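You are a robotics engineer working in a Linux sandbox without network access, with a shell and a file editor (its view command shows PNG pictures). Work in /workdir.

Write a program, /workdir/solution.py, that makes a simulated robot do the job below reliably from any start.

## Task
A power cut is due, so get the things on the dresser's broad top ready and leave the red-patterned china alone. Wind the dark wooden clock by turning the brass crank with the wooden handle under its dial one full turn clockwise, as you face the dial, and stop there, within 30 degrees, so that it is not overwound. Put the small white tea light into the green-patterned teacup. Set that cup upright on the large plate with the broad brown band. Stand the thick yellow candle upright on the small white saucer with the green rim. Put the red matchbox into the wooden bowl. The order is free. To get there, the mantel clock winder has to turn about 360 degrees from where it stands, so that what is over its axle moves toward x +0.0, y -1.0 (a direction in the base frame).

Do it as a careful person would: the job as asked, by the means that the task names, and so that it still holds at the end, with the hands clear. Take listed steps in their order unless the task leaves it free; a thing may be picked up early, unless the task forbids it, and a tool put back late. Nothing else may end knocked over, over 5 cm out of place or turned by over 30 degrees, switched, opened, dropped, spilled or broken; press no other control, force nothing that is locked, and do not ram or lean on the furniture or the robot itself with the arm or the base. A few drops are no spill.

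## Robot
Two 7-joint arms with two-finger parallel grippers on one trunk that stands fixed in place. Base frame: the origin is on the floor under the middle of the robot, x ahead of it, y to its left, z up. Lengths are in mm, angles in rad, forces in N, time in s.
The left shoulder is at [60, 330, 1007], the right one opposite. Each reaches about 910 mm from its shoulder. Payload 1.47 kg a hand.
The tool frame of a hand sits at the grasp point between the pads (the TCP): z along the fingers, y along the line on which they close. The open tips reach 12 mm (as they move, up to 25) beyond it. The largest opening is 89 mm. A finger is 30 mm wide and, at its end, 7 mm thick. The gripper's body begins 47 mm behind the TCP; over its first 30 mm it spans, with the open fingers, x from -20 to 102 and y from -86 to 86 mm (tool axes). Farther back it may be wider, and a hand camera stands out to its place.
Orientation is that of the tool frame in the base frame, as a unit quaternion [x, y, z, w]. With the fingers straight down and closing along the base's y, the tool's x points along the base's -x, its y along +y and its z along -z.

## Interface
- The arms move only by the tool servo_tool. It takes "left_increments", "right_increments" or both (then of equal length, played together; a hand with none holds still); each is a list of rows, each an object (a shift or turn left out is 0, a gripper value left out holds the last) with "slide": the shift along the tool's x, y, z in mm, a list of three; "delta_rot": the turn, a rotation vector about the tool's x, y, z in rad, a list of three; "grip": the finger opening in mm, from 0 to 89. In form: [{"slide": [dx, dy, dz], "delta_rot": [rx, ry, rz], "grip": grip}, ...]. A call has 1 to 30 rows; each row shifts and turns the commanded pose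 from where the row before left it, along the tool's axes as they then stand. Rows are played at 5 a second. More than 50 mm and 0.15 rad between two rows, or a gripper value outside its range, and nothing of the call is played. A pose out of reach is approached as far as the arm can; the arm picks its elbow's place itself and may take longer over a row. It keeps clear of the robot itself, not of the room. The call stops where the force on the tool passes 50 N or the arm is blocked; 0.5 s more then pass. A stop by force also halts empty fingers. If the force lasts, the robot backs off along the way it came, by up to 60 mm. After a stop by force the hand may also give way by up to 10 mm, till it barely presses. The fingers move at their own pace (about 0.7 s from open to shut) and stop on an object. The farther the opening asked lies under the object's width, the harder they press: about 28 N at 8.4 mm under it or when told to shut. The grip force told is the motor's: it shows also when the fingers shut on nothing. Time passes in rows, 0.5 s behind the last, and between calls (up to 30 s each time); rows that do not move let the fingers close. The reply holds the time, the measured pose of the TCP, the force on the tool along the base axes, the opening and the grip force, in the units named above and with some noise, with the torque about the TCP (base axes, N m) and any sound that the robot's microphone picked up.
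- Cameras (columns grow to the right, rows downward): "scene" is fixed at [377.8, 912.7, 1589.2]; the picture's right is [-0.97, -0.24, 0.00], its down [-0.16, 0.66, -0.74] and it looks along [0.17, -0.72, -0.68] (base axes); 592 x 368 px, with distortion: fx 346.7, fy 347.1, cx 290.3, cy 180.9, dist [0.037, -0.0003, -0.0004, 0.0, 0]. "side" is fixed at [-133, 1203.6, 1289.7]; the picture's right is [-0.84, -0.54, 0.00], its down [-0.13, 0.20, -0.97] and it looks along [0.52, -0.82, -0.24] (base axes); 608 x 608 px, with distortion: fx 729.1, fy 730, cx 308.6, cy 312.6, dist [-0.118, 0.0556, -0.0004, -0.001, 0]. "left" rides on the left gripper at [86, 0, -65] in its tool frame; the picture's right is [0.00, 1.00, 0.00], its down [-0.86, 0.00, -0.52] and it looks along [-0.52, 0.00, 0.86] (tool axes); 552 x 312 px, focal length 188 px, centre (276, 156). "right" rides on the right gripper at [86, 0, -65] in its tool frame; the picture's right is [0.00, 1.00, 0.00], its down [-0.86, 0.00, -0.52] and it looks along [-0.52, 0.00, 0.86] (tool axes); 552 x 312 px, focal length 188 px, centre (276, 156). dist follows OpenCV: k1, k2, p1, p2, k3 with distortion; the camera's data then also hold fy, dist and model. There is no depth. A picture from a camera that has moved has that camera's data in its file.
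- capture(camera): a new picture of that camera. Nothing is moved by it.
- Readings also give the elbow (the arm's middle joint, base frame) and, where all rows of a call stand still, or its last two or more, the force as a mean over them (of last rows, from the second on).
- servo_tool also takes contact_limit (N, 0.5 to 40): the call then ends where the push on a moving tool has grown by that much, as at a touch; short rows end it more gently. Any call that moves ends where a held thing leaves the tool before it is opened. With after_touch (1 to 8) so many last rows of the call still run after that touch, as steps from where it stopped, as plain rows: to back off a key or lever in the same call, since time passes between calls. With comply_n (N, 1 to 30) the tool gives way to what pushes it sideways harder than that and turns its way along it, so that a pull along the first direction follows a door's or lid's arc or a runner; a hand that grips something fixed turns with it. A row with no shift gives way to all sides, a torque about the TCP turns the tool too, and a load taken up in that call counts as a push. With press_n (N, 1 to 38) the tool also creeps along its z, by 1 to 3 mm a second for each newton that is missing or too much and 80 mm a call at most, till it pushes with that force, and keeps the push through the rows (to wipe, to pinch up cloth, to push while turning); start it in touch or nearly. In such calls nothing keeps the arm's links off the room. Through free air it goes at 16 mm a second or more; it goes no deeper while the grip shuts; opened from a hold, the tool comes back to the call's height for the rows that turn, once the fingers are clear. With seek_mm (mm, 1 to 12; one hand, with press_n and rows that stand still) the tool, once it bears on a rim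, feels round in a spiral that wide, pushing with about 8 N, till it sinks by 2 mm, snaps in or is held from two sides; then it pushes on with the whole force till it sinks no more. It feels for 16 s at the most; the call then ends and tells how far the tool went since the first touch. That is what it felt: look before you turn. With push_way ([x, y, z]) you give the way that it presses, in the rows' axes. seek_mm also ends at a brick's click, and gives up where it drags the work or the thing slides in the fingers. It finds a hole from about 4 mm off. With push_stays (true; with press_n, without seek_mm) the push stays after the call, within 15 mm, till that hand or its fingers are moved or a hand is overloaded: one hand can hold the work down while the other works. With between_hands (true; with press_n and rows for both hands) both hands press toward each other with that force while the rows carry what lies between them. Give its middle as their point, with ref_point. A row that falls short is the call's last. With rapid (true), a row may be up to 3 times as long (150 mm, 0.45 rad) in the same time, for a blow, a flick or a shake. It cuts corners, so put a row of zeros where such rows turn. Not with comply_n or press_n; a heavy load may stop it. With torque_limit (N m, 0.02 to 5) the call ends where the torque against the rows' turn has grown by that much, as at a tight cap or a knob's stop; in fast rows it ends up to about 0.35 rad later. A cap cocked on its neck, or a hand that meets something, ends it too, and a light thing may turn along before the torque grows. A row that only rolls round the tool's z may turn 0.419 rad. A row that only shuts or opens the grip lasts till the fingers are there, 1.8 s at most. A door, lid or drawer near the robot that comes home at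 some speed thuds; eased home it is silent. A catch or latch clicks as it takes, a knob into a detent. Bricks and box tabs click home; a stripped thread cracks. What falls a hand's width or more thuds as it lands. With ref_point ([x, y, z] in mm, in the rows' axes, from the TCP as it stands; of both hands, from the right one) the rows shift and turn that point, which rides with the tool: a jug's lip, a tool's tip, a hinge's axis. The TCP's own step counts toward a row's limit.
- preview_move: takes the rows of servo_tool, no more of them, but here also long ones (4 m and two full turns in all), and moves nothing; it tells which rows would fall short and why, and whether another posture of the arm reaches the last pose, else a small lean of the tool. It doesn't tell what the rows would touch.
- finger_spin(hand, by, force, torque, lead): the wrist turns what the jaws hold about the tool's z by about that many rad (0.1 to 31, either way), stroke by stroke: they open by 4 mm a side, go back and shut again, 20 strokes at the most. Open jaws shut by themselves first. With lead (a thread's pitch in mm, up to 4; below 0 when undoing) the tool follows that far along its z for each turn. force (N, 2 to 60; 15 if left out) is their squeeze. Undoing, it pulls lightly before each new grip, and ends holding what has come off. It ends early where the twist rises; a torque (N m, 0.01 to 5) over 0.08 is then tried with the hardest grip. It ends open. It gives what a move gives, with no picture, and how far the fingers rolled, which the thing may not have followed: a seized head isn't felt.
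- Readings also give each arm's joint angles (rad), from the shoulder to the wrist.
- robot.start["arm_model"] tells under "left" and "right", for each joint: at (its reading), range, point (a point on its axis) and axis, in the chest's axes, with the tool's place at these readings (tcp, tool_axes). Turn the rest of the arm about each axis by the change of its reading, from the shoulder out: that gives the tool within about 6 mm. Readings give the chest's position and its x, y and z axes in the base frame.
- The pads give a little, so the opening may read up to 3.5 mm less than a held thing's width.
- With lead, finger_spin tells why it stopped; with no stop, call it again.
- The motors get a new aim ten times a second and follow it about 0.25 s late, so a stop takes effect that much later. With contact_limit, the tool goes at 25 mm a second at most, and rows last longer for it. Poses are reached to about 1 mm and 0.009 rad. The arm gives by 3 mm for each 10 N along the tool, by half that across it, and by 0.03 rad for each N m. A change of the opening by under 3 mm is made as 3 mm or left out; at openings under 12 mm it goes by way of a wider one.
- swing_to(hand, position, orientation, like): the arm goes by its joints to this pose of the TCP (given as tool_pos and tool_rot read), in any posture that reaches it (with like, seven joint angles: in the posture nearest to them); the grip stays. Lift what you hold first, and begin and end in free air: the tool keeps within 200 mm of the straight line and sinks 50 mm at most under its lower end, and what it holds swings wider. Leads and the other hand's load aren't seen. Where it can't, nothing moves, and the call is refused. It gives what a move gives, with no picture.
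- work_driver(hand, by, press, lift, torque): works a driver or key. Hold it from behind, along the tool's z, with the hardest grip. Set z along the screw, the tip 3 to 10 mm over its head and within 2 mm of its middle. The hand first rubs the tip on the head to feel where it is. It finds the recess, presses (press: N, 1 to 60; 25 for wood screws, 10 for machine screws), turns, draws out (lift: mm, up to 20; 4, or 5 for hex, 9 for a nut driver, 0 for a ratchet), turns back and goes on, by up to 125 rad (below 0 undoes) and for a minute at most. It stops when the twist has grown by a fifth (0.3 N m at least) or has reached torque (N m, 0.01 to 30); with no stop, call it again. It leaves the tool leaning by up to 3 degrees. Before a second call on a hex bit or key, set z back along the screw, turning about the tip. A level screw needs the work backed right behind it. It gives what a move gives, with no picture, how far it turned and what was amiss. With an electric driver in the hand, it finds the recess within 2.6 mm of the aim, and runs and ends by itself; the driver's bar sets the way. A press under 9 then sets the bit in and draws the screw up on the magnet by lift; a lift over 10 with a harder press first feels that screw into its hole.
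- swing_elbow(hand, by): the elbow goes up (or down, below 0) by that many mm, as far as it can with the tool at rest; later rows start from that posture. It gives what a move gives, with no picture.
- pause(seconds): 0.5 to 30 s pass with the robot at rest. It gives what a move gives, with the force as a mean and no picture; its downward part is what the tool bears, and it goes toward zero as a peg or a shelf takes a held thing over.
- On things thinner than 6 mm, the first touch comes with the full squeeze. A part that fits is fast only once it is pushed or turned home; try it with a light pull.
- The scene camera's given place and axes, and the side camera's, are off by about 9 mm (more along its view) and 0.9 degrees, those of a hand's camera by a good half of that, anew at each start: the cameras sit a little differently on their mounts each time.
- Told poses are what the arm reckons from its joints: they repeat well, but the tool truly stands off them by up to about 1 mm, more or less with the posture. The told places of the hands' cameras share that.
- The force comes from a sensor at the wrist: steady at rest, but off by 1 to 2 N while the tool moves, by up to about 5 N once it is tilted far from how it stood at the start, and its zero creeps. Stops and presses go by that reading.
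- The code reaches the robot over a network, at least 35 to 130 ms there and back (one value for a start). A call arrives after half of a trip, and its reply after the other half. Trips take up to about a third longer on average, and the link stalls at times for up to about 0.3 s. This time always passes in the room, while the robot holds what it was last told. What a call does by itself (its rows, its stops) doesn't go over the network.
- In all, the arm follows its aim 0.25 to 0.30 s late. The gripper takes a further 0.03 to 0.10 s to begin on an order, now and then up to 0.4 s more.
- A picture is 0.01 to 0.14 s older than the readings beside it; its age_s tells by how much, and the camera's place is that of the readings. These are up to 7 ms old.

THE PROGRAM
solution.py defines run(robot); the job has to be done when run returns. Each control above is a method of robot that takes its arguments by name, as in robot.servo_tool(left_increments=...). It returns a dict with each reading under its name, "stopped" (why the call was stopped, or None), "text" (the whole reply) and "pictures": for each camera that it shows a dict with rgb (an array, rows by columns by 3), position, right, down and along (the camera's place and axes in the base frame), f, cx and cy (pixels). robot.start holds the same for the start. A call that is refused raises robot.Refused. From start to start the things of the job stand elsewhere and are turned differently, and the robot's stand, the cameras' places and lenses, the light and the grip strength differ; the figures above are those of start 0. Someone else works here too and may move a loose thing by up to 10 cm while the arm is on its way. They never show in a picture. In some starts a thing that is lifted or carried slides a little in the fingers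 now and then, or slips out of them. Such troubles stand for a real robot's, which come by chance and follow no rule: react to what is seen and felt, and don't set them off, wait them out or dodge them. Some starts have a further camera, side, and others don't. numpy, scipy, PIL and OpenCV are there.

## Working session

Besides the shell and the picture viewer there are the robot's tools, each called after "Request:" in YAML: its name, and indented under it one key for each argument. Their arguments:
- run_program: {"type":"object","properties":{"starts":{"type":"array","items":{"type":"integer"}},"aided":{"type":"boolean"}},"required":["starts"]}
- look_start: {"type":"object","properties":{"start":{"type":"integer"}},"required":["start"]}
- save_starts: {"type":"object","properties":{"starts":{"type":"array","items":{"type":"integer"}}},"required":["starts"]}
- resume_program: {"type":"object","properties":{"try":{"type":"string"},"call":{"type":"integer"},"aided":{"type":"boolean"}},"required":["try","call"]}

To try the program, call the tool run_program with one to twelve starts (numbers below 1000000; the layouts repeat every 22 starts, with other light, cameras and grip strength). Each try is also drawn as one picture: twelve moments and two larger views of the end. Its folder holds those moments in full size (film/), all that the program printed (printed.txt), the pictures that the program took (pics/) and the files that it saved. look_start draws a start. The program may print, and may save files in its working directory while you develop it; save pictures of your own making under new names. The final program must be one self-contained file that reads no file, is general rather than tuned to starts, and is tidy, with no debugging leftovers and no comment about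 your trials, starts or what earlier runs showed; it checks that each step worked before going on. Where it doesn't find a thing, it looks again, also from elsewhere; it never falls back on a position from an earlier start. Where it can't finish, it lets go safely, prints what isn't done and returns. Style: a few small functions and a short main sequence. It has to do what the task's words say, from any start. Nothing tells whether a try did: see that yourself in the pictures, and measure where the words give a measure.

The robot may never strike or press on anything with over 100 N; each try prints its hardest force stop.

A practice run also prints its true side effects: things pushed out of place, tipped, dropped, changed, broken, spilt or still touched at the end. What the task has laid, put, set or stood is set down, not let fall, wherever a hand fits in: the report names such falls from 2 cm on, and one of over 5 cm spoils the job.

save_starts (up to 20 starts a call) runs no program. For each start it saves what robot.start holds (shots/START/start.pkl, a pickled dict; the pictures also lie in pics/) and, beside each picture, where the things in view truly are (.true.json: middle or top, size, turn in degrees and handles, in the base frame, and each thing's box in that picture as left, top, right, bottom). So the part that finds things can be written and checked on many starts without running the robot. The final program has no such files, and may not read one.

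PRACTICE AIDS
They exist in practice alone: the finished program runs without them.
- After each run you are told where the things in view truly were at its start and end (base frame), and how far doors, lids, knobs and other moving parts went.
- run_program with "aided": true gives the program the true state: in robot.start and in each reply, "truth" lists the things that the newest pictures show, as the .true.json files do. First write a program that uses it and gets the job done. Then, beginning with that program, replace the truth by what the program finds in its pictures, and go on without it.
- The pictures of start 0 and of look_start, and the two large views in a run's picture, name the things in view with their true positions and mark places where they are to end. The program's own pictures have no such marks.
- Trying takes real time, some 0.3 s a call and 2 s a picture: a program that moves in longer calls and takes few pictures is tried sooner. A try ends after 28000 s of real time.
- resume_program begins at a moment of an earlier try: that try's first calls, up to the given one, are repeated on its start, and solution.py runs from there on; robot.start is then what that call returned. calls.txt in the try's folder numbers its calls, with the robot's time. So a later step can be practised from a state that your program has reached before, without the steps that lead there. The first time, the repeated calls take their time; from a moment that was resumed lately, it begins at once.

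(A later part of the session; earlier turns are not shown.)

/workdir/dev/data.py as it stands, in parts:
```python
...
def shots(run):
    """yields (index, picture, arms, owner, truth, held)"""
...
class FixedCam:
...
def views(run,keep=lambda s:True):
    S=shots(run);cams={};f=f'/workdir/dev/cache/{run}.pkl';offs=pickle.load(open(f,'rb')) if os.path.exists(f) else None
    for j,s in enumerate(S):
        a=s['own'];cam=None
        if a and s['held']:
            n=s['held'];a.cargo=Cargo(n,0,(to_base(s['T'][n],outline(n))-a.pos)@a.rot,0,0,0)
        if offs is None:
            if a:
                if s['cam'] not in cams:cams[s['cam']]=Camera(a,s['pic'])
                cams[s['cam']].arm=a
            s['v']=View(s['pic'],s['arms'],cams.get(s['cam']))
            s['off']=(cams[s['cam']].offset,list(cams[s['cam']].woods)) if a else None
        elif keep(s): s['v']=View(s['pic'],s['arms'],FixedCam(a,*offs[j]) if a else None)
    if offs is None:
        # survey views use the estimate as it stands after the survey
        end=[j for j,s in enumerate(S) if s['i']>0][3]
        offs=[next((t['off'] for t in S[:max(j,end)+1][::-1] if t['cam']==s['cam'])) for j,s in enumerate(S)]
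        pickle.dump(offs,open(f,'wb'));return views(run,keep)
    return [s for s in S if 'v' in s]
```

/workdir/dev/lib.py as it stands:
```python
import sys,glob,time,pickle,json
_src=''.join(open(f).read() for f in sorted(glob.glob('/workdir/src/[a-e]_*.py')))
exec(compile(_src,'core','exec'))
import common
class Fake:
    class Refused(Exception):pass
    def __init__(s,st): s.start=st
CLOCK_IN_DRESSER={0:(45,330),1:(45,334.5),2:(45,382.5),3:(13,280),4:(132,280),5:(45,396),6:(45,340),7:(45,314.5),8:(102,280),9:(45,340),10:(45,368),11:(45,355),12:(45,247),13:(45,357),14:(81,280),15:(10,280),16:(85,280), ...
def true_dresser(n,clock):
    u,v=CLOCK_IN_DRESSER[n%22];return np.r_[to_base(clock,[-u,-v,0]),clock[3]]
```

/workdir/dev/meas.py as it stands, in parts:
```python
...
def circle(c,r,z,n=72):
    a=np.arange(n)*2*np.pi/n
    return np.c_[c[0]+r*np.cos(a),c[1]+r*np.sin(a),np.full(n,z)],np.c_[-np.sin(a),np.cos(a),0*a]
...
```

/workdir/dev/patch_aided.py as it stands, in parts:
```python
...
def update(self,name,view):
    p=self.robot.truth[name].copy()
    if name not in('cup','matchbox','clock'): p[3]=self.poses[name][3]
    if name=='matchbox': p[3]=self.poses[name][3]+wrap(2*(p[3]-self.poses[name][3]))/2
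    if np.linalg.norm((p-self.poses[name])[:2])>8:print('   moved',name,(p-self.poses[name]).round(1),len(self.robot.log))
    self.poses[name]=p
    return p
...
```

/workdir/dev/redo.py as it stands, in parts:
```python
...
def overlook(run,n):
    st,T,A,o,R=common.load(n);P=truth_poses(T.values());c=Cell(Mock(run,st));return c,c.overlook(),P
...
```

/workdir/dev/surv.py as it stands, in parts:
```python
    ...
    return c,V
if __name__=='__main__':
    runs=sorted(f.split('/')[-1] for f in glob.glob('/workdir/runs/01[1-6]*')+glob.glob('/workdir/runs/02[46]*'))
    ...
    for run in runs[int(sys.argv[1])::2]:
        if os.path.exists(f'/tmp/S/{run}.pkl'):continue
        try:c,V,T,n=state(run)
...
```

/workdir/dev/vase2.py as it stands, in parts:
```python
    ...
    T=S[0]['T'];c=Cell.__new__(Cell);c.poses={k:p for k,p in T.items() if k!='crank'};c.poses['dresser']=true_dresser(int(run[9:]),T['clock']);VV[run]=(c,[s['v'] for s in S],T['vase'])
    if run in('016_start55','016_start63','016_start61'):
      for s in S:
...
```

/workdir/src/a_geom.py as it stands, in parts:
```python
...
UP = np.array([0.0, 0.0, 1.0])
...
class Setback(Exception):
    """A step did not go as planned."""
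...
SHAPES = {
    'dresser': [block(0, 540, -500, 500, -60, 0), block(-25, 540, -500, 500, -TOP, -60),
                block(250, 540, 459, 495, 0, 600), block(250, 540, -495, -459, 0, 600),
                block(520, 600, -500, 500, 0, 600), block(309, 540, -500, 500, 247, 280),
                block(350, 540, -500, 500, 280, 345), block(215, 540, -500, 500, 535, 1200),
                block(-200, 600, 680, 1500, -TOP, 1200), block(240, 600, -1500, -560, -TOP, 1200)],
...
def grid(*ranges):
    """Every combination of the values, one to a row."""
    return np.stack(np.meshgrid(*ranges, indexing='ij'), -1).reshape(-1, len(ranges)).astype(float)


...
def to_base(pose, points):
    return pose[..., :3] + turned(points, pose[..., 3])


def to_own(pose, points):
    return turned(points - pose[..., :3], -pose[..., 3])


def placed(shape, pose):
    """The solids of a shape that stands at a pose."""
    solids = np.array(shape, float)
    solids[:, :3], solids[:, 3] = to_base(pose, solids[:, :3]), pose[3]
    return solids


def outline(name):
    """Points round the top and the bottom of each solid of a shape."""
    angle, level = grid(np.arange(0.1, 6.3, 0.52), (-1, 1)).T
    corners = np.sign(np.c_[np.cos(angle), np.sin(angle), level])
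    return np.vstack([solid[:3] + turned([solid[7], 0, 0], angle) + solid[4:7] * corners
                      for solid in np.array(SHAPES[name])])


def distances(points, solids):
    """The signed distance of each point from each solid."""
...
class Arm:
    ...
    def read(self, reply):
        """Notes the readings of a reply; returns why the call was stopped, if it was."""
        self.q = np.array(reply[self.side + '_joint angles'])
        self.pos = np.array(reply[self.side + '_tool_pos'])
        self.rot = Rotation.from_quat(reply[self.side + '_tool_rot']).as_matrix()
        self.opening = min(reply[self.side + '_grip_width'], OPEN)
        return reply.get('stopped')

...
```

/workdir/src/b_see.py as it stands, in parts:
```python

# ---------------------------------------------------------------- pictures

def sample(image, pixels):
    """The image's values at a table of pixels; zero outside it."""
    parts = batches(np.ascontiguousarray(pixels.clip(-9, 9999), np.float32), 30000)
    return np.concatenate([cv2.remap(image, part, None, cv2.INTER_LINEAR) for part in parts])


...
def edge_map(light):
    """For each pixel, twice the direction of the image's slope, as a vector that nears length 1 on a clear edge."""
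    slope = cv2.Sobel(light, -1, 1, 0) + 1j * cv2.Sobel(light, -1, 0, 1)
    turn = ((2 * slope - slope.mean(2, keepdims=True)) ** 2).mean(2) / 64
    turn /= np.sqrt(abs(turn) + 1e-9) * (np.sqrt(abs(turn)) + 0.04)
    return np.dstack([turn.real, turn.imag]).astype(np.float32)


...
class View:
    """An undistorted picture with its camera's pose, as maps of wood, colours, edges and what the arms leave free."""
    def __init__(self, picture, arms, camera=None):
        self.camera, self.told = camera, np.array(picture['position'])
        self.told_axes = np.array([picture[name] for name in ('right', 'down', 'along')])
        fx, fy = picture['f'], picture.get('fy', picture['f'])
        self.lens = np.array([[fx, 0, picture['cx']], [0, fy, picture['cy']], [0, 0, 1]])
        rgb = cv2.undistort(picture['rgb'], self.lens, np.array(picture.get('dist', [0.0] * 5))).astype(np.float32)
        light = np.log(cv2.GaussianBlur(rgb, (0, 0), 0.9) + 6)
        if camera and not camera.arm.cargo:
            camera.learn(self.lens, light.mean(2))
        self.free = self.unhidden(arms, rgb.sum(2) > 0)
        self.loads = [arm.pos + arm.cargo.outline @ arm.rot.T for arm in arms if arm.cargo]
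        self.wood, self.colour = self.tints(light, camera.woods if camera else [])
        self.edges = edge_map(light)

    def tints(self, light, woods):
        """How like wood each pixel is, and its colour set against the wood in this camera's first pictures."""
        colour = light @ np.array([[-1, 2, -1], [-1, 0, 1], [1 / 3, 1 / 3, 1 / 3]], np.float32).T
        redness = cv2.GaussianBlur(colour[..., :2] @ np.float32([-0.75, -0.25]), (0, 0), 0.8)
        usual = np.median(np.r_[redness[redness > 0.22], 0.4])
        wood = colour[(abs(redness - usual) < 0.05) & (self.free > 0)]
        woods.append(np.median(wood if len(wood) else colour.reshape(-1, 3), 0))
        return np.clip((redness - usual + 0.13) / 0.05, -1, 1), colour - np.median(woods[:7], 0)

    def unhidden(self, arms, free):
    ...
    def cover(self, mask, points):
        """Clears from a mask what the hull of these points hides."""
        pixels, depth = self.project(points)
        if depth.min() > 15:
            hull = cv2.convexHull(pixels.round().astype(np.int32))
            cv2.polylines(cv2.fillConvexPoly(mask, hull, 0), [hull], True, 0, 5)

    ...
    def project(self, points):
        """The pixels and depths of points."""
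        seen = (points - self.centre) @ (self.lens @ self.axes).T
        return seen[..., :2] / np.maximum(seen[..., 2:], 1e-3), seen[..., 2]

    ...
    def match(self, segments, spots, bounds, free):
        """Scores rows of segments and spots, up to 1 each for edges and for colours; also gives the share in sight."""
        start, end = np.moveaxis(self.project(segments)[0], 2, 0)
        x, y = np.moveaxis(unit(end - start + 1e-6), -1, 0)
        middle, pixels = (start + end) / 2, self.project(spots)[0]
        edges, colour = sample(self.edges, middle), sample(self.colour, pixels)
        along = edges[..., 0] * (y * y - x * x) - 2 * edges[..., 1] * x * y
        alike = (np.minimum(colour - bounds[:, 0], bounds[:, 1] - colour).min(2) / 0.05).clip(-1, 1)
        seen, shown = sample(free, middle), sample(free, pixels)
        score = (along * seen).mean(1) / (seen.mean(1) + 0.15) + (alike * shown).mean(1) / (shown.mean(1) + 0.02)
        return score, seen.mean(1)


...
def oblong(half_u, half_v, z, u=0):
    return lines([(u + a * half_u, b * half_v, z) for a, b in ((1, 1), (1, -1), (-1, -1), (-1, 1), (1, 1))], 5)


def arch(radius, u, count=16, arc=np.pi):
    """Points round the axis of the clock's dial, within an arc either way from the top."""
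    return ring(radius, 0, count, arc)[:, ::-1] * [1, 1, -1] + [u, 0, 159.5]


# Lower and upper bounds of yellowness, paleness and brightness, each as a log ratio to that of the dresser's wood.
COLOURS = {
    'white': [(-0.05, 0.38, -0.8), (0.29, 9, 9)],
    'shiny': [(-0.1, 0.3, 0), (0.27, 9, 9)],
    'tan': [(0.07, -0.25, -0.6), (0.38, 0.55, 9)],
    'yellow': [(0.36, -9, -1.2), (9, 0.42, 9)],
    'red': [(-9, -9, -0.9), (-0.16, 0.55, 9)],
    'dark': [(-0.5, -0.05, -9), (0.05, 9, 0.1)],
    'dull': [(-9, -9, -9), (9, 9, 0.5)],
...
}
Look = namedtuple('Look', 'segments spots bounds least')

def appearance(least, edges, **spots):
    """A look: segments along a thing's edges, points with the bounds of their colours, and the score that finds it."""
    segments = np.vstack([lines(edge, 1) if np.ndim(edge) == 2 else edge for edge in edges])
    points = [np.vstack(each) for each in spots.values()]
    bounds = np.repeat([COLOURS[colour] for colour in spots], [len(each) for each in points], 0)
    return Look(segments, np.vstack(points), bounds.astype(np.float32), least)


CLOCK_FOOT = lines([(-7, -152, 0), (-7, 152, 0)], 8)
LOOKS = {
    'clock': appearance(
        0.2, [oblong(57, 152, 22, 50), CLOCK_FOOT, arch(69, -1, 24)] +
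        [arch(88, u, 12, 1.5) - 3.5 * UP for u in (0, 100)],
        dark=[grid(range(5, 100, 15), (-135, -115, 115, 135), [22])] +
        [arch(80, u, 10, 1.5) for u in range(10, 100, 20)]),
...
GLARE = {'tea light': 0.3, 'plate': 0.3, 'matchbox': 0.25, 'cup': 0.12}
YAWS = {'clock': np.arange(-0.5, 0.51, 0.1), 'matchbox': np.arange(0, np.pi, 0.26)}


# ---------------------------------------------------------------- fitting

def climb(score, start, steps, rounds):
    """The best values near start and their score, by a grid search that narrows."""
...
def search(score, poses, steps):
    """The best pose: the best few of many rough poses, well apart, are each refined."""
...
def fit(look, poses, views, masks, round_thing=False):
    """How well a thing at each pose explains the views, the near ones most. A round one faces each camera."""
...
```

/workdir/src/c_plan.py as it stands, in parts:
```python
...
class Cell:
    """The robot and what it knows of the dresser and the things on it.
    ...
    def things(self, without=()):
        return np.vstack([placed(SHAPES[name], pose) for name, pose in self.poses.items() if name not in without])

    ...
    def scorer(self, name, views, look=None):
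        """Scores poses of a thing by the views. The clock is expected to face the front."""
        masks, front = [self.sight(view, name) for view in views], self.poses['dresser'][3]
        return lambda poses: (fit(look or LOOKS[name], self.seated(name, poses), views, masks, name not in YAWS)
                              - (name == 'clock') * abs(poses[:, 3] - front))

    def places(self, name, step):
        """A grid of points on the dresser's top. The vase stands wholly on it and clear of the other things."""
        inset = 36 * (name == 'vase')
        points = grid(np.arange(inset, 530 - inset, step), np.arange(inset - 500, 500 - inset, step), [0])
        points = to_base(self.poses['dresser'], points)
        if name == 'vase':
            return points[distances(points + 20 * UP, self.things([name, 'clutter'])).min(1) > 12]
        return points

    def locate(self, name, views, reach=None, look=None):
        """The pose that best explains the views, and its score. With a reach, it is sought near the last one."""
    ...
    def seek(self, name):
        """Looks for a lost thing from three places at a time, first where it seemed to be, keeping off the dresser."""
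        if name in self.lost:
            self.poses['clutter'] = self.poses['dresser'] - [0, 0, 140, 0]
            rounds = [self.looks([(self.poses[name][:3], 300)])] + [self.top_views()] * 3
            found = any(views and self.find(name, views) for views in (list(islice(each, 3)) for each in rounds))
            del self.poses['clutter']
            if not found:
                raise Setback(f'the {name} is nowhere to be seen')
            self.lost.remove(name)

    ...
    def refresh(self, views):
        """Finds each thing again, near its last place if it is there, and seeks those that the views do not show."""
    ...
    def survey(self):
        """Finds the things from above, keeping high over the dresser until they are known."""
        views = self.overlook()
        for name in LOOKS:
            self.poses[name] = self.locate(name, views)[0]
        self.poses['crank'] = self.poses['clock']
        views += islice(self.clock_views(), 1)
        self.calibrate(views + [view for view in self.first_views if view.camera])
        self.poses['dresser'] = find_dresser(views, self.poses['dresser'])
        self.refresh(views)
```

```bash
cd /workdir/dev && cat > ck.py <<'EOF'
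from data import *
ALL=sorted(f[7:-4] for f in glob.glob('/tmp/S/*.pkl'))
def load(run):
    d,V,F,T,n=pickle.load(open(f'/tmp/S/{run}.pkl','rb'))
    def un(x):
        v=View.__new__(View);v.__dict__.update(x);v.camera=x['camera'] and FixedCam(None,x['camera'][0],[]);return v
    c=Cell.__new__(Cell);c.poses={'dresser':d,'clutter':d};c.first_views=[un(x) for x in F];c.lost=set()
    return c,[un(x) for x in V],T,n
def near_far(c,name,V,T,far=60):
    sc=c.scorer(name,V);d=c.poses['dresser'];st=7*(2 if name=='clock' else 1);yw=d[3]+YAWS.get(name,np.zeros(1));dy=np.ptp(yw[:2])
    p,s=climb(sc,T,(6,6,0,dy/3),4)
    pl=c.places(name,st);poses=np.c_[np.repeat(pl,len(yw),0),np.tile(yw,len(pl))]
    f=lambda x:sc(x)-3*(np.linalg.norm((x-T)[:,:2],axis=1)<far)
    q=search(f,poses,(st,st,0,dy));return p,s,q,f(q[None])[0]
if __name__=='__main__':
  for run in ALL[int(sys.argv[1])::2]:
    c,V,T,n=load(run);p,s,q,f=near_far(c,'clock',V,T['clock'])
    print(f'{n}:{s:.2f}/{f:.2f}@{to_own(c.poses["dresser"],q[:3])[:2].round().astype(int).tolist()}'.replace(' ',''),end=' ',flush=True)
EOF
(python ck.py 0 >/tmp/o0 & python ck.py 1 >/tmp/o1; wait); cat /tmp/o0 /tmp/o1
```

```text
14:1.28/0.56@[91,328] 26:1.21/0.48@[184,283] 28:1.15/0.61@[118,330] 30:1.26/0.55@[161,272] 32:1.20/0.57@[101,369] 28:1.13/0.59@[120,332] 34:1.10/0.57@[105,236] 37:0.95/0.42@[2,363] 39:1.07/0.69@[56,240] 39:1.20/0.65@[419,315] 42:1.27/0.60@[88,242] 45:1.06/0.43@[122,321] 47:1.08/0.46@[8,215] 28:1.16/0.59@[116,342] 48:1.25/0.48@[197,302] 50:1.21/0.61@[105,362] 52:1.29/0.51@[161,298] 45:1.06/0.44@[114,321] 55:1.22/0.60@[105,345] 57:1.18/0.57@[405,-219] 59:0.91/0.40@[16,338] 61:1.22/0.56@[387,317] 63:0.77/0.44@[327,-234] 65:1.21/0.54@[370,370] 68:1.19/0.55@[97,367] 70:1.24/0.49@[195,289] 72:1.19/0.71@[118,345]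 74:1.30/0.52@[159,275] 76:1.17/0.67@[402,280] 100:1.13/0.50@[116,267] 102:1.36/0.59@[146,280] 104:1.38/0.53@[149,279] 106:1.27/0.82@[95,345] 108:1.23/0.73@[396,310] 110:1.18/0.63@[110,331] 25:1.07/0.38@[40,340] 27:1.16/0.65@[104,405] 29:1.24/0.61@[114,327] 31:1.14/0.64@[108,335] 36:1.34/0.57@[141,274] 33:1.04/0.46@[100,358] 35:1.15/0.64@[94,348] 38:1.36/0.64@[80,343] 40:1.29/0.86@[95,350] 41:1.18/0.47@[32,419] 43:1.22/0.49@[112,316] 46:1.18/0.63@[103,392] 66:1.23/0.66@[107,323] 45:1.06/0.42@[116,336] 49:1.12/0.49@[114,403] 51:1.25/0.73@[107,335] 53:1.14/0.69@[108,348] 54:1.26/0.65@[113,362] 56:1.15/0.59@[102,263] 58:1.36/0.55@[81,337] 60:1.35/0.60@[154,280] 62:0.99/0.46@[363,339] 64:1.22/0.77@[407,297] 67:1.01/0.47@[108,353] 69:1.09/0.56@[74,272] 71:1.15/0.52@[395,268] 73:1.23/0.62@[114,308] 75:1.13/0.57@[103,344] 77:1.19/0.55@[105,340] 101:1.19/0.55@[109,351] 103:0.94/0.42@[58,248] 105:1.27/0.69@[390,317] 107:0.33/0.61@[545,-430] 109:1.21/0.44@[146,287] 111:1.14/0.54@[111,342] 
```

```bash
cd /workdir/dev && cat > ck2.py <<'EOF'
from ck import *
rows=[]
for run in ALL:
    c,V,T,n=load(run);P=to_base(T['clock'],LOOKS['clock'].spots);out=[]
    v=min(V,key=lambda v:np.linalg.norm(v.centre-T['clock'][:3]))
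    px=v.project(P[None])[0];ok=sample(v.free,px)[0]>.5;col=sample(v.colour,px)[0][ok]
    d=true_dresser(n,T['clock']);W=to_base(d,grid(range(20,500,20),range(-450,450,20),[0]));W=W[distances(W+5*UP,np.vstack([placed(SHAPES[k],p) for k,p in T.items() if k!='crank'])).min(1)>40]
    w=np.vstack([sample(u.colour,u.project(W[None])[0])[0][sample(u.free,u.project(W[None])[0])[0]>.5] for u in V])
    rows.append((n,np.percentile(col,[20,50,80],axis=0).T.round(2),np.median(w,0).round(2)))
rows.sort(key=lambda r:-r[1][0,1])
for r in rows[:9]+rows[30:33]+rows[-3:]:print(r[0],*r[1],'top',r[2])
EOF
python ck2.py
```

```text
25 [-0.1  -0.04  0.02] [0.4  0.52 0.66] [-0.23 -0.1   0.11] top [ 0.01 -0.    0.12]
37 [-0.1  -0.05  0.  ] [0.45 0.58 0.67] [-0.23 -0.15  0.06] top [ 0.   -0.    0.08]
53 [-0.14 -0.06 -0.03] [0.32 0.49 0.55] [-0.29 -0.2  -0.06] top [0.   0.   0.04]
69 [-0.11 -0.06  0.01] [0.41 0.53 0.65] [-0.37 -0.27 -0.  ] top [ 0.   -0.    0.04]
103 [-0.1  -0.06  0.02] [0.44 0.5  0.62] [-0.47 -0.24 -0.05] top [ 0.   -0.01  0.07]
34 [-0.13 -0.07 -0.03] [0.41 0.51 0.59] [-0.4  -0.32 -0.16] top [0.   0.   0.01]
38 [-0.17 -0.07 -0.02] [0.35 0.47 0.58] [-0.44 -0.34 -0.07] top [-0.    0.02  0.1 ]
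47 [-0.1  -0.07 -0.02] [0.42 0.54 0.66] [-0.35 -0.22 -0.11] top [0.   0.   0.07]
56 [-0.13 -0.07 -0.02] [0.43 0.51 0.61] [-0.38 -0.27 -0.07] top [ 0.   -0.    0.01]
41 [-0.2  -0.12 -0.07] [0.35 0.52 0.58] [-0.35 -0.16 -0.05] top [0.   0.06 0.18]
52 [-0.24 -0.12 -0.05] [0.23 0.38 0.52] [-0.53 -0.42 -0.26] top [-0.    0.01  0.02]
57 [-0.27 -0.12 -0.03] [0.2  0.41 0.57] [-0.48 -0.21 -0.02] top [-0.01  0.04  0.17]
43 [-0.26 -0.19 -0.07] [0.22 0.38 0.46] [-0.33 -0.2  -0.11] top [-0.01  0.04  0.15]
65 [-0.26 -0.19 -0.11] [0.18 0.32 0.46] [-0.34 -0.23 -0.1 ] top [-0.01  0.07  0.16]
105 [-0.27 -0.19 -0.09] [0.19 0.31 0.47] [-0.38 -0.27 -0.16] top [-0.01  0.06  0.15]
```

```bash
cd /workdir/dev && cat >> ck2.py <<'EOF'
print('--');rows.sort(key=lambda r:-r[1][2,1])
for r in rows[:8]+rows[-2:]:print(r[0],*r[1],'top',r[2])
print('--');rows.sort(key=lambda r:-r[2][2])
print([(r[0],float(r[2][2])) for r in rows[:12]],[(r[0],float(r[2][2])) for r in rows[-3:]])
EOF
python ck2.py | sed -n '/--/,$p'
```

```text
--
107 [-0.2  -0.09 -0.04] [0.3  0.48 0.59] [-0.08  0.14  0.25] top [0.01 0.1  0.46]
62 [-0.23 -0.13 -0.05] [0.34 0.55 0.63] [-0.24  0.01  0.12] top [0.   0.15 0.48]
67 [-0.27 -0.16 -0.07] [0.28 0.49 0.61] [-0.33 -0.06  0.09] top [-0.01  0.05  0.23]
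63 [-0.15 -0.1  -0.05] [0.35 0.51 0.58] [-0.17 -0.08  0.06] top [0.   0.05 0.13]
45 [-0.27 -0.17 -0.03] [0.24 0.46 0.6 ] [-0.34 -0.08  0.19] top [-0.01  0.04  0.24]
59 [-0.1  -0.07  0.01] [0.4  0.53 0.61] [-0.25 -0.09  0.16] top [ 0.   -0.01  0.09]
45 [-0.27 -0.16 -0.03] [0.25 0.46 0.61] [-0.35 -0.09  0.18] top [-0.01  0.05  0.22]
45 [-0.26 -0.16 -0.03] [0.26 0.46 0.61] [-0.34 -0.09  0.19] top [-0.01  0.04  0.24]
70 [-0.27 -0.18 -0.09] [0.11 0.26 0.41] [-0.59 -0.47 -0.33] top [-0.    0.03  0.14]
48 [-0.28 -0.18 -0.08] [0.1  0.23 0.42] [-0.65 -0.53 -0.39] top [-0.    0.03  0.14]
--
[(62, 0.47999998927116394), (107, 0.46000000834465027), (106, 0.3400000035762787), (40, 0.28999999165534973), (77, 0.25999999046325684), (33, 0.25), (45, 0.23999999463558197), (45, 0.23999999463558197), (51, 0.23999999463558197), (55, 0.23999999463558197), (67, 0.23000000417232513), (58, 0.23000000417232513)] [(56, 0.009999999776482582), (34, 0.009999999776482582), (74, -0.009999999776482582)]
```

```bash
cd /workdir/dev && cat > ck3.py <<'EOF'
from redo import *
for run in ['026_start107','026_start106','026_start100','026_start103']:
    n=int(run.split('start')[1]);c,V,P=overlook(run,n)
    print(n,[v.camera.arm.side[0] for v in V],{k:np.round(v.woods,2).tolist() for k,v in c.cameras.items() if len(v.woods)>1}.__repr__().replace('000000','')[:0])
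    for k,v in c.cameras.items():
        if len(v.woods)>1:print(k,' '.join(str(np.round(w.astype(float),2)) for w in v.woods))
for run in ['016_start62','014_start41','016_start63','024_start77','013_start40']:
    for s in views(run,lambda s:False) or [0]:pass
    offs=pickle.load(open(f'cache/{run}.pkl','rb'));S=shots(run)
    for k in('left','right'):
        w=[o for o,s in zip(offs,S) if s['cam']==k][-1][1]
        if len(w)>1:print(run,k,np.round(np.array(w,float)[:12,2],2),np.round(np.array(w,float)[:5,1],2))
EOF
python ck3.py
```

```text
107 ['r', 'r', 'r'] 
right [-0.04 -0.81  3.7 ] [-0.05 -0.75  4.  ] [-0.04 -0.75  4.15] [-0.05 -0.72  4.34]
106 ['l', 'l', 'l'] 
left [-0.06 -0.9   4.27] [-0.1  -0.79  4.18] [-0.09 -0.81  4.19] [-0.1  -0.79  4.42]
100 ['l', 'l', 'r'] 
left [-0.08 -0.83  4.08] [-0.09 -0.83  4.13] [-0.08 -0.86  3.91]
right [-0.12 -0.79  3.97] [-0.12 -0.79  4.06]
103 ['l', 'l', 'r'] 
left [-0.07 -0.81  4.17] [-0.08 -0.82  4.16] [-0.08 -0.84  4.14]
right [-0.12 -0.9   4.17] [-0.13 -0.9   4.15]
016_start62 left [4.15 3.91 3.8  4.11 3.89 3.92 3.97 3.92 3.96 3.9  3.85 4.18] [-0.77 -0.69 -0.77 -0.67 -0.59]
016_start62 right [4.14 4.59 4.65 4.83 4.76 3.91 3.95 4.21 4.42 4.64 4.7  4.73] [-0.77 -0.65 -0.64 -0.62 -0.62]
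014_start41 right [4.14 3.94 4.01 4.07 4.07 4.18 4.17 4.48 4.37 4.43 4.42 4.27] [-0.82 -0.86 -0.85 -0.84 -0.8 ]
016_start63 right [4.25 4.3  4.26 4.33 4.4  4.55 4.55 4.75 4.8  4.74 4.69 4.49] [-0.88 -0.87 -0.88 -0.85 -0.83]
024_start77 left [4.01 4.   4.07 4.09 4.35 4.41 4.53 4.58 4.4  4.31 4.31 4.29] [-0.83 -0.83 -0.83 -0.83 -0.71]
024_start77 right [4.14 4.1  4.24 4.29 4.44 4.01 3.93 3.86 4.2  4.15 3.95 4.31] [-0.76 -0.76 -0.73 -0.73 -0.72]
013_start40 left [4.16 3.99 4.01 4.14 4.18 4.29 4.31 4.22 4.23 4.16 4.15 4.18] [-0.97 -0.84 -0.87 -0.86 -0.8 ]
013_start40 right [4.31 4.67 4.69 4.79 4.88 3.95 3.97 4.18 4.43 4.68 4.62 4.1 ] [-0.81 -0.7  -0.71 -0.66 -0.67]
```

```bash
cd /workdir && python - <<'EOF'
import re
p='src/b_see.py';s=open(p).read()
s=s.replace("""        self.wood, self.colour = self.tints(light, camera.woods if camera else [])
        self.edges = edge_map(light)

    def tints(self, light, woods):
        \"\"\"How like wood each pixel is, and its colour set against the wood in this camera's first pictures.\"\"\"
        colour = light @ np.array([[-1, 2, -1], [-1, 0, 1], [1 / 3, 1 / 3, 1 / 3]], np.float32).T
        redness = cv2.GaussianBlur(colour[..., :2] @ np.float32([-0.75, -0.25]), (0, 0), 0.8)
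        usual = np.median(np.r_[redness[redness > 0.22], 0.4])
        wood = colour[(abs(redness - usual) < 0.05) & (self.free > 0)]
        woods.append(np.median(wood if len(wood) else colour.reshape(-1, 3), 0))
        return np.clip((redness - usual + 0.13) / 0.05, -1, 1), colour - np.median(woods[:7], 0)
""","""        self.colour = light @ np.array([[-1, 2, -1], [-1, 0, 1], [1 / 3, 1 / 3, 1 / 3]], np.float32).T
        self.woods = camera.woods if camera else []
        self.wood, self.edges = self.find_wood(), edge_map(light)

    def find_wood(self):
        \"\"\"How like wood each pixel is. Notes the wood's colour; that of a camera's first pictures is its standard.\"\"\"
        redness = cv2.GaussianBlur(self.colour[..., :2] @ np.float32([-0.75, -0.25]), (0, 0), 0.8)
        usual = np.median(np.r_[redness[redness > 0.22], 0.4])
        wood = self.colour[(abs(redness - usual) < 0.05) & (self.free > 0)]
        self.woods.append(np.median(wood if len(wood) else self.colour.reshape(-1, 3), 0))
        return np.clip((redness - usual + 0.13) / 0.05, -1, 1)
""")
s=s.replace("edges, colour = sample(self.edges, middle), sample(self.colour, pixels)\n","edges, colour = sample(self.edges, middle), sample(self.colour, pixels) - np.median(self.woods[:7], 0)\n")
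open(p,'w').write(s)
EOF
cd dev; rm -rf /tmp/S; (python surv.py 0 & python surv.py 1; wait); ls /tmp/S | wc -l; python ck2.py | sed -n '/--/,$p' | head -3
```

```text
70
--
63 [-0.26 -0.21 -0.17] [-0.53 -0.37 -0.3 ] [4.11 4.2  4.33] top [-0.11 -0.83  4.4 ]
111 [-0.31 -0.21 -0.11] [-0.6  -0.39 -0.29] [3.95 4.2  4.36] top [-0.07 -0.8   4.45]
```

```bash
cd /workdir/dev && cat > ck4.py <<'EOF'
from ck import *
E=[oblong(57,152,22,50),CLOCK_FOOT,arch(69,-1,24)]+[arch(88,u,12,1.5)-3.5*UP for u in (0,100)]
D=[grid(range(5,100,15),(-135,-115,115,135),[22])]+[arch(80,u,10,1.5) for u in range(10,100,20)]
COLOURS['d2']=[(-0.5,0.1,-9),(0.05,9,0.25)]
COLOURS['d3']=[(-0.6,0.15,-9),(0.06,9,0.35)]
VAR={'old':appearance(0,E,dark=D),'d2':appearance(0,E,d2=D),'d3':appearance(0,E,d3=D),
 'd2w':appearance(0,E,d2=D,white=[arch(35,-1,8),arch(55,-1,12)]),}
def places(self,name,step):
    return to_base(self.poses['dresser'],grid(np.arange(-20,400,step),np.arange(-430,431,step),[0]))
Cell.places=places
res={k:[] for k in VAR}
for run in ALL[int(sys.argv[1])::2]:
    c,V,T,n=load(run)
    for k,l in VAR.items():
        LOOKS['clock']=l;p,s,q,f=near_far(c,'clock',V,T['clock'],110);res[k].append((n,s,f,np.linalg.norm((p-T['clock'])[:2]),*to_own(c.poses['dresser'],q[:3])[:2]))
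pickle.dump(res,open(f'/tmp/res{sys.argv[1]}.pkl','wb'))
EOF
cat > ck5.py <<'EOF'
import pickle,numpy as np
np.set_printoptions(suppress=True,linewidth=200)
a,b=[pickle.load(open(f'/tmp/res{i}.pkl','rb')) for i in (0,1)]
for k in a:
    r=np.array(a[k]+b[k],float)
    print(k,'true',[(int(x[0]),round(float(x[1]),2)) for x in r[np.argsort(r[:,1])[:5]]],'med',np.median(r[:,1]).round(2),'\n   false',[(int(x[0]),round(float(x[2]),2),int(x[4]),int(x[5])) for x in r[np.argsort(-r[:,2])[:4]]],'margin',np.sort(r[:,1]-r[:,2])[:4].round(2),'err',r[:,3].max().round(1))
EOF
(python ck4.py 0 & python ck4.py 1; wait); python ck5.py
```

```text
old true [(63, 0.77), (37, 0.93), (103, 0.94), (62, 0.97), (59, 0.98)] med 1.19 
   false [(108, 0.68, 394, 309), (105, 0.64, 390, 300), (29, 0.6, 409, 227), (57, 0.6, 403, -217)] margin [0.32 0.56 0.58 0.58] err 8.3
d2 true [(70, 0.88), (48, 0.88), (26, 0.88), (39, 0.9), (103, 0.98)] med 1.09 
   false [(37, 0.29, -40, 386), (69, 0.29, 13, 389), (59, 0.25, -26, 373), (68, 0.23, 9, 252)] margin [0.74 0.78 0.84 0.84] err 7.4
d3 true [(70, 0.71), (48, 0.72), (26, 0.75), (39, 0.75), (65, 0.85)] med 1.03 
   false [(37, 0.3, -44, 387), (69, 0.28, 13, 383), (59, 0.28, -26, 373), (34, 0.19, 37, 363)] margin [0.77 0.78 0.83 0.85] err 10.5
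d2w true [(37, 0.76), (63, 0.79), (59, 0.83), (41, 0.87), (103, 0.92)] med 1.14 
   false [(69, 0.27, 17, 383), (47, 0.23, 18, 385), (67, 0.17, 114, 436), (25, 0.16, 27, 393)] margin [0.63 0.67 0.7  0.75] err 8.1
```

```bash
cd /workdir && python - <<'EOF'
p='src/b_see.py';s=open(p).read()
s=s.replace("'dark': [(-0.5, -0.05, -9), (0.05, 9, 0.1)]","'dark': [(-0.5, 0.1, -9), (0.05, 9, 0.25)]")
open(p,'w').write(s)
EOF
cd dev; cat > ck6.py <<'EOF'
from data import *
runs=[r for r in sorted(f.split('/')[-2] for f in glob.glob('/workdir/runs/0*/log.pkl')) if r>='014']
for run in runs[int(sys.argv[1])::2]:
    n=int(run.split('start')[1]);S=[s for s in shots(run) if s['i']>0 and s['own']];keep={s['i'] for s in S[:4]+S[-3:]}
    S=[s for s in views(run,lambda s:s['i'] in keep) if s['i'] in keep];out=[]
    for grp in (S[:4],S[3:4],S[-3:]):
        T=grp[-1]['T'];c=Cell.__new__(Cell);c.poses={'dresser':true_dresser(n,T['clock']),**{k:v for k,v in T.items() if k!='crank'}}
        p,s=c.locate('clock',[g['v'] for g in grp],25);out.append('%.2f/%d'%(s,np.linalg.norm((p-T['clock'])[:2])))
    print(n,*out,end=' | ',flush=True)
EOF
(python ck6.py 0 >/tmp/o0 & python ck6.py 1 >/tmp/o1; wait); cat /tmp/o0 /tmp/o1
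```

```text
39 0.94/3 0.89/3 0.95/4 | 42 1.23/2 1.31/4 1.15/1 | 45 1.17/2 1.40/3 1.10/3 | 47 1.03/1 1.05/4 1.02/2 | 28 0.93/0 0.79/2 1.17/0 | 48 0.78/2 0.84/3 0.26/1 | 50 0.94/1 0.79/1 1.14/2 | 52 1.01/2 0.95/2 1.02/1 | 45 1.17/1 1.37/2 1.12/4 | 55 1.21/1 1.19/1 1.05/1 | 57 1.16/3 1.39/4 1.03/0 | 59 1.03/2 1.01/1 1.22/1 | 61 1.07/1 1.21/4 0.90/1 | 63 1.02/1 0.89/2 1.11/1 | 65 0.97/0 1.01/1 0.95/3 | 68 1.03/3 1.01/4 0.94/3 | 70 0.80/2 0.74/2 0.10/3 | 72 0.98/3 0.99/3 1.06/3 | 74 0.92/2 0.88/4 0.98/2 | 76 1.11/1 1.18/3 0.98/0 | 41 1.13/3 1.12/4 1.11/2 | 43 1.16/2 1.36/3 0.96/1 | 46 0.98/1 0.94/3 1.02/3 | 66 1.14/1 1.10/1 1.27/0 | 45 1.15/1 1.36/2 1.11/2 | 49 1.01/3 1.11/3 0.98/2 | 51 1.24/4 1.29/3 1.20/1 | 53 1.05/4 1.02/3 0.88/5 | 54 1.16/1 1.18/3 1.06/2 | 56 0.98/2 0.94/4 1.02/3 | 58 1.18/3 1.05/2 0.95/1 | 60 1.18/0 1.03/1 1.07/2 | 62 0.82/1 0.63/1 0.84/3 | 64 1.07/2 0.93/1 0.73/11 | 67 1.06/1 1.06/1 1.04/1 | 69 0.98/1 0.96/1 0.97/3 | 71 1.10/2 1.27/6 1.00/2 | 73 1.16/1 1.34/2 1.23/1 | 75 1.07/4 1.06/3 0.78/0 | 77 1.16/1 1.14/3 1.14/1 | 
```

```bash
cd /workdir/dev && cat > ck7.py <<'EOF'
from data import *
ims=[]
for run in ['024_start70','015_start48']:
    S=[s for s in shots(run) if s['i']>0 and s['own']];keep={s['i'] for s in S[:1]+S[-3:-1]}
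    row=[]
    for s in [s for s in views(run,lambda s:s['i'] in keep) if s['i'] in keep]:
        v=s['v'];T=s['T'];im=s['pic']['rgb'][...,::-1].copy();px=v.project(to_base(T['clock'],LOOKS['clock'].spots)[None])[0]
        ok=sample(v.free,px)[0]>.5;col=(sample(v.colour,px)[0]-np.median(v.woods[:7],0))[ok]
        print(run,s['i'],s['cam'],ok.sum(),*(np.percentile(col,[20,50,80],axis=0).T.round(2) if ok.any() else []),fit(LOOKS['clock'],T['clock'][None],[v],[v.free]).round(2))
        for p in px[0][ok]:cv2.circle(im,p.round().astype(int),1,(0,255,0),-1)
        row.append(cv2.resize(im,None,fx=.75,fy=.75))
    ims.append(np.hstack(row))
cv2.imwrite('/tmp/a.png',np.vstack(ims))
EOF
python ck7.py
```

```text
024_start70 6 left 83 [-0.26 -0.18 -0.09] [0.11 0.26 0.41] [-0.52 -0.39 -0.25] [0.98]
024_start70 133 right 83 [-0.27 -0.19 -0.13] [-0.12 -0.    0.16] [-0.87 -0.75 -0.64] [-0.03]
024_start70 135 right 83 [-0.31 -0.19 -0.03] [-0.13  0.06  0.25] [-1.1  -0.89 -0.63] [-0.07]
015_start48 6 left 83 [-0.28 -0.18 -0.08] [0.1  0.23 0.42] [-0.55 -0.43 -0.29] [0.95]
015_start48 138 left 34 [-0.2  -0.16 -0.12] [-0.03  0.09  0.35] [-0.85 -0.74 -0.64] [0.16]
015_start48 145 right 36 [-0.25 -0.16 -0.05] [-0.1   0.14  0.24] [-0.99 -0.74 -0.42] [0.15]
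```

View /tmp/a.png

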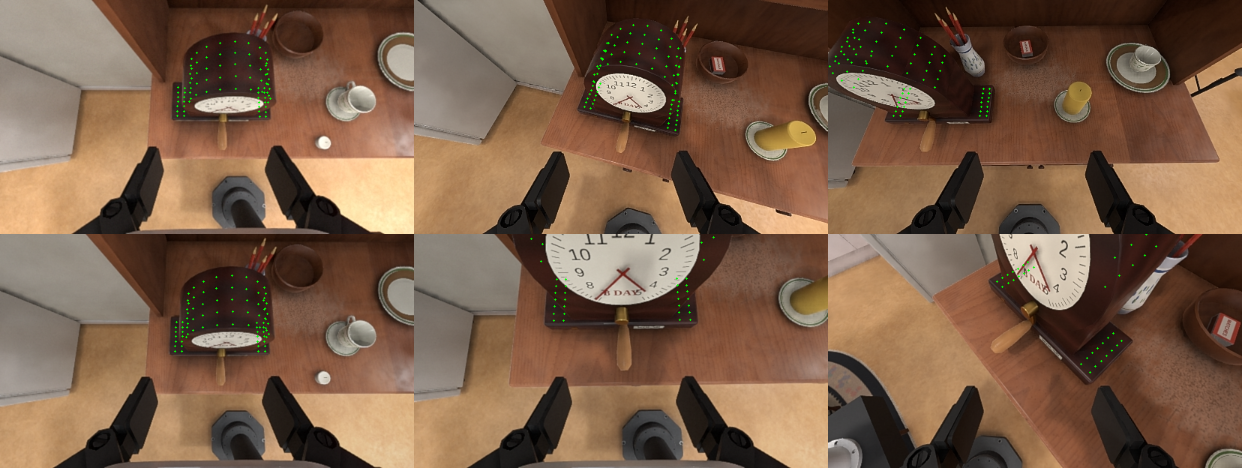

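```bash
cd /workdir/dev && cat > ck8.py <<'EOF'
from data import *
runs=[r for r in sorted(f.split('/')[-2] for f in glob.glob('/workdir/runs/0*/log.pkl')) if r>='014']
A=[];B=[]
for run in runs[int(sys.argv[1])::2]:
    n=int(run.split('start')[1]);S=[s for s in shots(run) if s['i']>0 and s['own']];keep={s['i'] for s in S[:4]+S[-3:]}
    for s in [s for s in views(run,lambda s:s['i'] in keep) if s['i'] in keep]:
        v=s['v'];T=s['T'];ref=np.median(v.woods[:7],0)
        px=v.project(to_base(T['clock'],LOOKS['clock'].spots[28:])[None])[0];ok=sample(v.free,px)[0]>.5
        if ok.sum()>25:A.append(sample(v.colour,px)[0][ok]-ref)
        d=true_dresser(n,T['clock']);W=to_base(d,grid(range(20,700,25),range(-480,480,25),[0]));W=W[distances(W+5*UP,np.vstack([placed(SHAPES[k],p) for k,p in T.items() if k!='crank'])).min(1)>60]
        m=v.free.copy();v.cover(m,to_base(T['clock'],outline('clock')));px=v.project(W[None])[0];B.append(sample(v.colour,px)[0][sample(m,px)[0]>.9]-ref)
pickle.dump((A,B),open(f'/tmp/res{sys.argv[1]}.pkl','wb'))
EOF
(python ck8.py 0 & python ck8.py 1; wait); python - <<'EOF'
import pickle,numpy as np
a,b=[pickle.load(open(f'/tmp/res{i}.pkl','rb')) for i in (0,1)];A=a[0]+b[0];B=np.vstack(a[1]+b[1])
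def sc(c,k,t,ymax,bmax):return (np.minimum(np.minimum(c[:,1]-k*c[:,0]-t,ymax-c[:,0]),bmax-c[:,2])/.05).clip(-1,1).mean()
print(len(A),len(B))
for k,t in [(0,-.05),(0,.1),(1.5,.15),(1.5,.25),(2.5,.2),(2.5,.3),(4,.3),(4,.4)]:
    s=np.sort([sc(c,k,t,.06,.3) for c in A]);print(k,t,'clock worst',s[:4].round(2),'p10 %.2f med %.2f'%(s[len(s)//10],np.median(s)),'wood %.2f'%sc(B,k,t,.06,.3))
EOF
```

```text
148 117378
0 -0.05 clock worst [-0.21  0.06  0.1   0.13] p10 0.46 med 0.94 wood -0.35
0 0.1 clock worst [-0.64 -0.47 -0.21 -0.12] p10 0.25 med 0.67 wood -0.95
1.5 0.15 clock worst [-0.21  0.06  0.1   0.13] p10 0.49 med 0.92 wood -0.94
1.5 0.25 clock worst [-0.21  0.06  0.1   0.13] p10 0.49 med 0.89 wood -0.98
2.5 0.2 clock worst [-0.21  0.06  0.1   0.13] p10 0.49 med 0.91 wood -0.94
2.5 0.3 clock worst [-0.21  0.06  0.1   0.13] p10 0.49 med 0.89 wood -0.97
4 0.3 clock worst [-0.21  0.06  0.1   0.13] p10 0.49 med 0.90 wood -0.95
4 0.4 clock worst [-0.21  0.06  0.1   0.13] p10 0.49 med 0.89 wood -0.97
```

```bash
cd /workdir && python - <<'EOF'
import re
p='src/b_see.py';s=open(p).read()
s=s.replace("""# ---------------------------------------------------------------- pictures

""","""# ---------------------------------------------------------------- pictures

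# Yellowness, paleness, brightness and purpleness as mixes of log red, green and blue.
TINTS = np.float32([(-1, 2, -1), (-1, 0, 1), (1 / 3, 1 / 3, 1 / 3), (1, -4, 3)])


""")
s=s.replace("""        self.colour = light @ np.array([[-1, 2, -1], [-1, 0, 1], [1 / 3, 1 / 3, 1 / 3]], np.float32).T
        self.woods = camera.woods if camera else []
""","""        self.colour, self.woods = light @ TINTS.T, camera.woods if camera else []
""")
s=s.replace("self.colour.reshape(-1, 3)","self.colour.reshape(-1, len(TINTS))")
a=s.index("# Lower and upper bounds of yellowness");b=s.index("Look = namedtuple")
s=s[:a]+"""# Lower and upper bounds of the tints, each less that of the dresser's wood.
COLOURS = {
    'white': [(-0.05, 0.38, -0.8, -9), (0.29, 9, 9, 9)],
    'shiny': [(-0.1, 0.3, 0, -9), (0.27, 9, 9, 9)],
    'tan': [(0.07, -0.25, -0.6, -9), (0.38, 0.55, 9, 9)],
    'yellow': [(0.36, -9, -1.2, -9), (9, 0.42, 9, 9)],
    'red': [(-9, -9, -0.9, -9), (-0.16, 0.55, 9, 9)],
    'dark': [(-0.6, -9, -9, 0.2), (0.06, 9, 0.3, 9)],
    'dull': [(-9, -9, -9, -9), (9, 9, 0.5, 9)],
    'not_white': [(-9, -9, -9, -9), (9, 0.48, 9, 9)],
    'not_green': [(-9, -9, -9, -9), (0.29, 9, 9, 9)],
}
"""+s[b:]
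s=s.replace("        0.2, [oblong(57, 152, 22, 50), CLOCK_FOOT","        0.6, [oblong(57, 152, 22, 50), CLOCK_FOOT")
s=s.replace("""YAWS = {'clock': np.arange(-0.5, 0.51, 0.1), 'matchbox': np.arange(0, np.pi, 0.26)}
""","""YAWS = {'clock': np.arange(-0.5, 0.51, 0.1), 'matchbox': np.arange(0, np.pi, 0.26)}

# How far forward, back and to either side the big things can stand on the dresser's top.
ROOM = {'clock': (-10, 400, 430), 'vase': (36, 494, 464)}
""")
open(p,'w').write(s)
p='src/c_plan.py';s=open(p).read()
s=s.replace("""        \"\"\"A grid of points on the dresser's top. The vase stands wholly on it and clear of the other things.\"\"\"
        inset = 36 * (name == 'vase')
        points = grid(np.arange(inset, 530 - inset, step), np.arange(inset - 500, 500 - inset, step), [0])
        points = to_base(self.poses['dresser'], points)
""","""        \"\"\"A grid of points on the dresser's top where a thing can stand; the vase stands clear of the others.\"\"\"
        front, back, side = ROOM.get(name, (0, 530, 500))
        points = to_base(self.poses['dresser'], grid(np.arange(front, back, step), np.arange(-side, side, step), [0]))
""")
s=s.replace("""            self.poses['clutter'] = self.poses['dresser'] - [0, 0, 140, 0]
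""","""            self.poses['clutter'] = self.poses['dresser'] - [0, 0, 0 if self.lost & set(ROOM) else 140, 0]
""")
s=s.replace("""        self.refresh(views)
""","""        self.refresh(views)
        if 'clock' in self.lost:
            self.poses['clutter'] = self.poses['dresser']
            raise Setback('the arms cannot keep clear of a clock that is not found')
""")
open(p,'w').write(s)
EOF
cd dev; rm -rf /tmp/S cache/*; (python surv.py 0 & python surv.py 1; wait); cat > ck4.py <<'EOF'
from ck import *
res={k:[] for k in LOOKS}
for run in ALL[int(sys.argv[1])::2]:
    c,V,T,n=load(run)
    for k in LOOKS:
        if k in T:
            p,s,q,f=near_far(c,k,V,T[k],110 if k=='clock' else 40);res[k].append((n,s,f,np.linalg.norm((p-T[k])[:2]),*to_own(c.poses['dresser'],q[:3])[:2]))
            c.poses[k]=p
pickle.dump({k:v for k,v in res.items() if v},open(f'/tmp/res{sys.argv[1]}.pkl','wb'))
EOF

```

```text
(no output)
```

```bash
cd /workdir/dev && (python ck4.py 0 & python ck4.py 1; wait); python ck5.py
```

```text
clock true [(103, 0.99), (37, 1.06), (39, 1.07), (63, 1.1), (59, 1.12)] med 1.22 
   false [(69, 0.36, 13, 383), (59, 0.35, 13, 378), (37, 0.33, 0, 397), (55, 0.33, 39, 240)] margin [0.72 0.77 0.79 0.88] err 8.3
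plate true [(25, 1.49), (75, 1.58), (14, 1.58), (34, 1.58), (39, 1.59)] med 1.66 
   false [(66, 0.92, 45, 507), (69, 0.91, -2, 366), (31, 0.9, 175, 495), (41, 0.9, 63, 300)] margin [0.6  0.7  0.72 0.73] err 7.4
bowl true [(39, 1.31), (45, 1.31), (39, 1.31), (45, 1.31), (45, 1.32)] med 1.4 
   false [(68, 1.28, 182, 418), (46, 1.27, 187, 419), (27, 1.27, 179, 435), (70, 1.25, 255, 311)] margin [0.09 0.09 0.11 0.12] err 12.3
candle true [(103, 1.24), (104, 1.29), (25, 1.33), (34, 1.38), (75, 1.45)] med 1.55 
   false [(31, 0.81, 35, -492), (43, 0.78, 39, -502), (63, 0.76, 139, -452), (76, 0.7, 108, -417)] margin [0.72 0.72 0.75 0.8 ] err 8.1
cup true [(70, 1.4), (103, 1.4), (110, 1.43), (45, 1.44), (30, 1.44)] med 1.52 
   false [(26, 1.33, 342, 288), (49, 1.29, 207, 477), (74, 1.28, 308, 302), (109, 1.27, 254, 203)] margin [0.17 0.17 0.18 0.19] err 10.8
saucer true [(103, 1.22), (59, 1.28), (25, 1.3), (41, 1.31), (66, 1.32)] med 1.43 
   false [(74, 1.17, 331, 384), (48, 1.12, 395, 397), (63, 1.12, 25, -454), (30, 1.06, 330, 382)] margin [0.3  0.3  0.31 0.34] err 15.9
matchbox true [(61, 0.55), (39, 0.65), (39, 0.68), (25, 0.82), (52, 0.93)] med 1.27 
   false [(102, 1.12, 84, -427), (14, 1.1, 92, -434), (36, 1.08, 89, -434), (58, 1.05, 61, -423)] margin [0.11 0.12 0.14 0.16] err 12.1
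tea light true [(109, 1.25), (25, 1.47), (14, 1.48), (58, 1.52), (45, 1.53)] med 1.67 
   false [(56, 1.39, 129, -169), (36, 1.38, 137, -165), (64, 1.37, 113, -180), (74, 1.37, 150, -149)] margin [-0.06  0.13  0.17  0.2 ] err 7.8
vase true [(63, 1.05), (41, 1.24), (33, 1.27), (77, 1.28), (66, 1.29)] med 1.45 
   false [(68, 1.25, 206, 464), (71, 1.24, 207, 454), (46, 1.2, 213, 467), (49, 1.16, 216, 471)] margin [0.07 0.18 0.24 0.28] err 12.1
```

```bash
cd /workdir/dev && (python ck6.py 0 >/tmp/o0 & python ck6.py 1 >/tmp/o1; wait); cat /tmp/o0 /tmp/o1
```

```text
39 1.13/3 1.03/3 1.20/4 | 42 1.31/2 1.42/4 1.21/1 | 45 1.31/2 1.51/3 1.25/3 | 47 1.13/1 1.17/3 1.12/1 | 28 1.11/0 1.01/0 1.18/0 | 48 1.28/2 1.56/4 0.94/0 | 50 1.10/2 1.00/1 1.17/2 | 52 1.35/1 1.48/2 1.29/2 | 45 1.31/1 1.52/3 1.27/4 | 55 1.30/1 1.34/1 1.20/1 | 57 1.29/3 1.47/4 1.16/3 | 59 1.10/2 1.12/1 1.35/1 | 61 1.25/1 1.36/3 1.17/1 | 63 1.10/1 1.05/2 1.18/1 | 65 1.16/0 1.13/3 1.22/0 | 68 1.17/3 1.14/4 1.19/4 | 70 1.35/3 1.56/3 1.10/3 | 72 1.15/4 1.17/2 1.16/3 | 74 1.35/1 1.51/3 1.29/2 | 76 1.20/2 1.26/2 1.14/2 | 41 1.23/4 1.26/4 1.23/3 | 43 1.27/1 1.45/3 1.20/1 | 46 1.11/1 1.06/2 1.22/3 | 66 1.23/0 1.23/1 1.24/2 | 45 1.31/1 1.52/2 1.24/4 | 49 1.22/2 1.34/4 1.21/2 | 51 1.30/4 1.37/3 1.25/0 | 53 1.19/4 1.21/3 1.24/2 | 54 1.33/2 1.41/3 1.21/1 | 56 1.17/2 1.18/2 1.21/2 | 58 1.28/3 1.13/1 1.18/1 | 60 1.29/0 1.16/0 1.32/0 | 62 0.98/1 0.80/1 0.98/3 | 64 1.18/2 1.12/2 0.76/17 | 67 1.18/1 1.19/2 1.20/3 | 69 1.16/1 1.21/1 1.07/6 | 71 1.20/3 1.38/6 1.18/2 | 73 1.30/1 1.43/1 1.29/1 | 75 1.21/3 1.28/3 1.23/3 | 77 1.25/1 1.29/3 1.21/1 | 
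```

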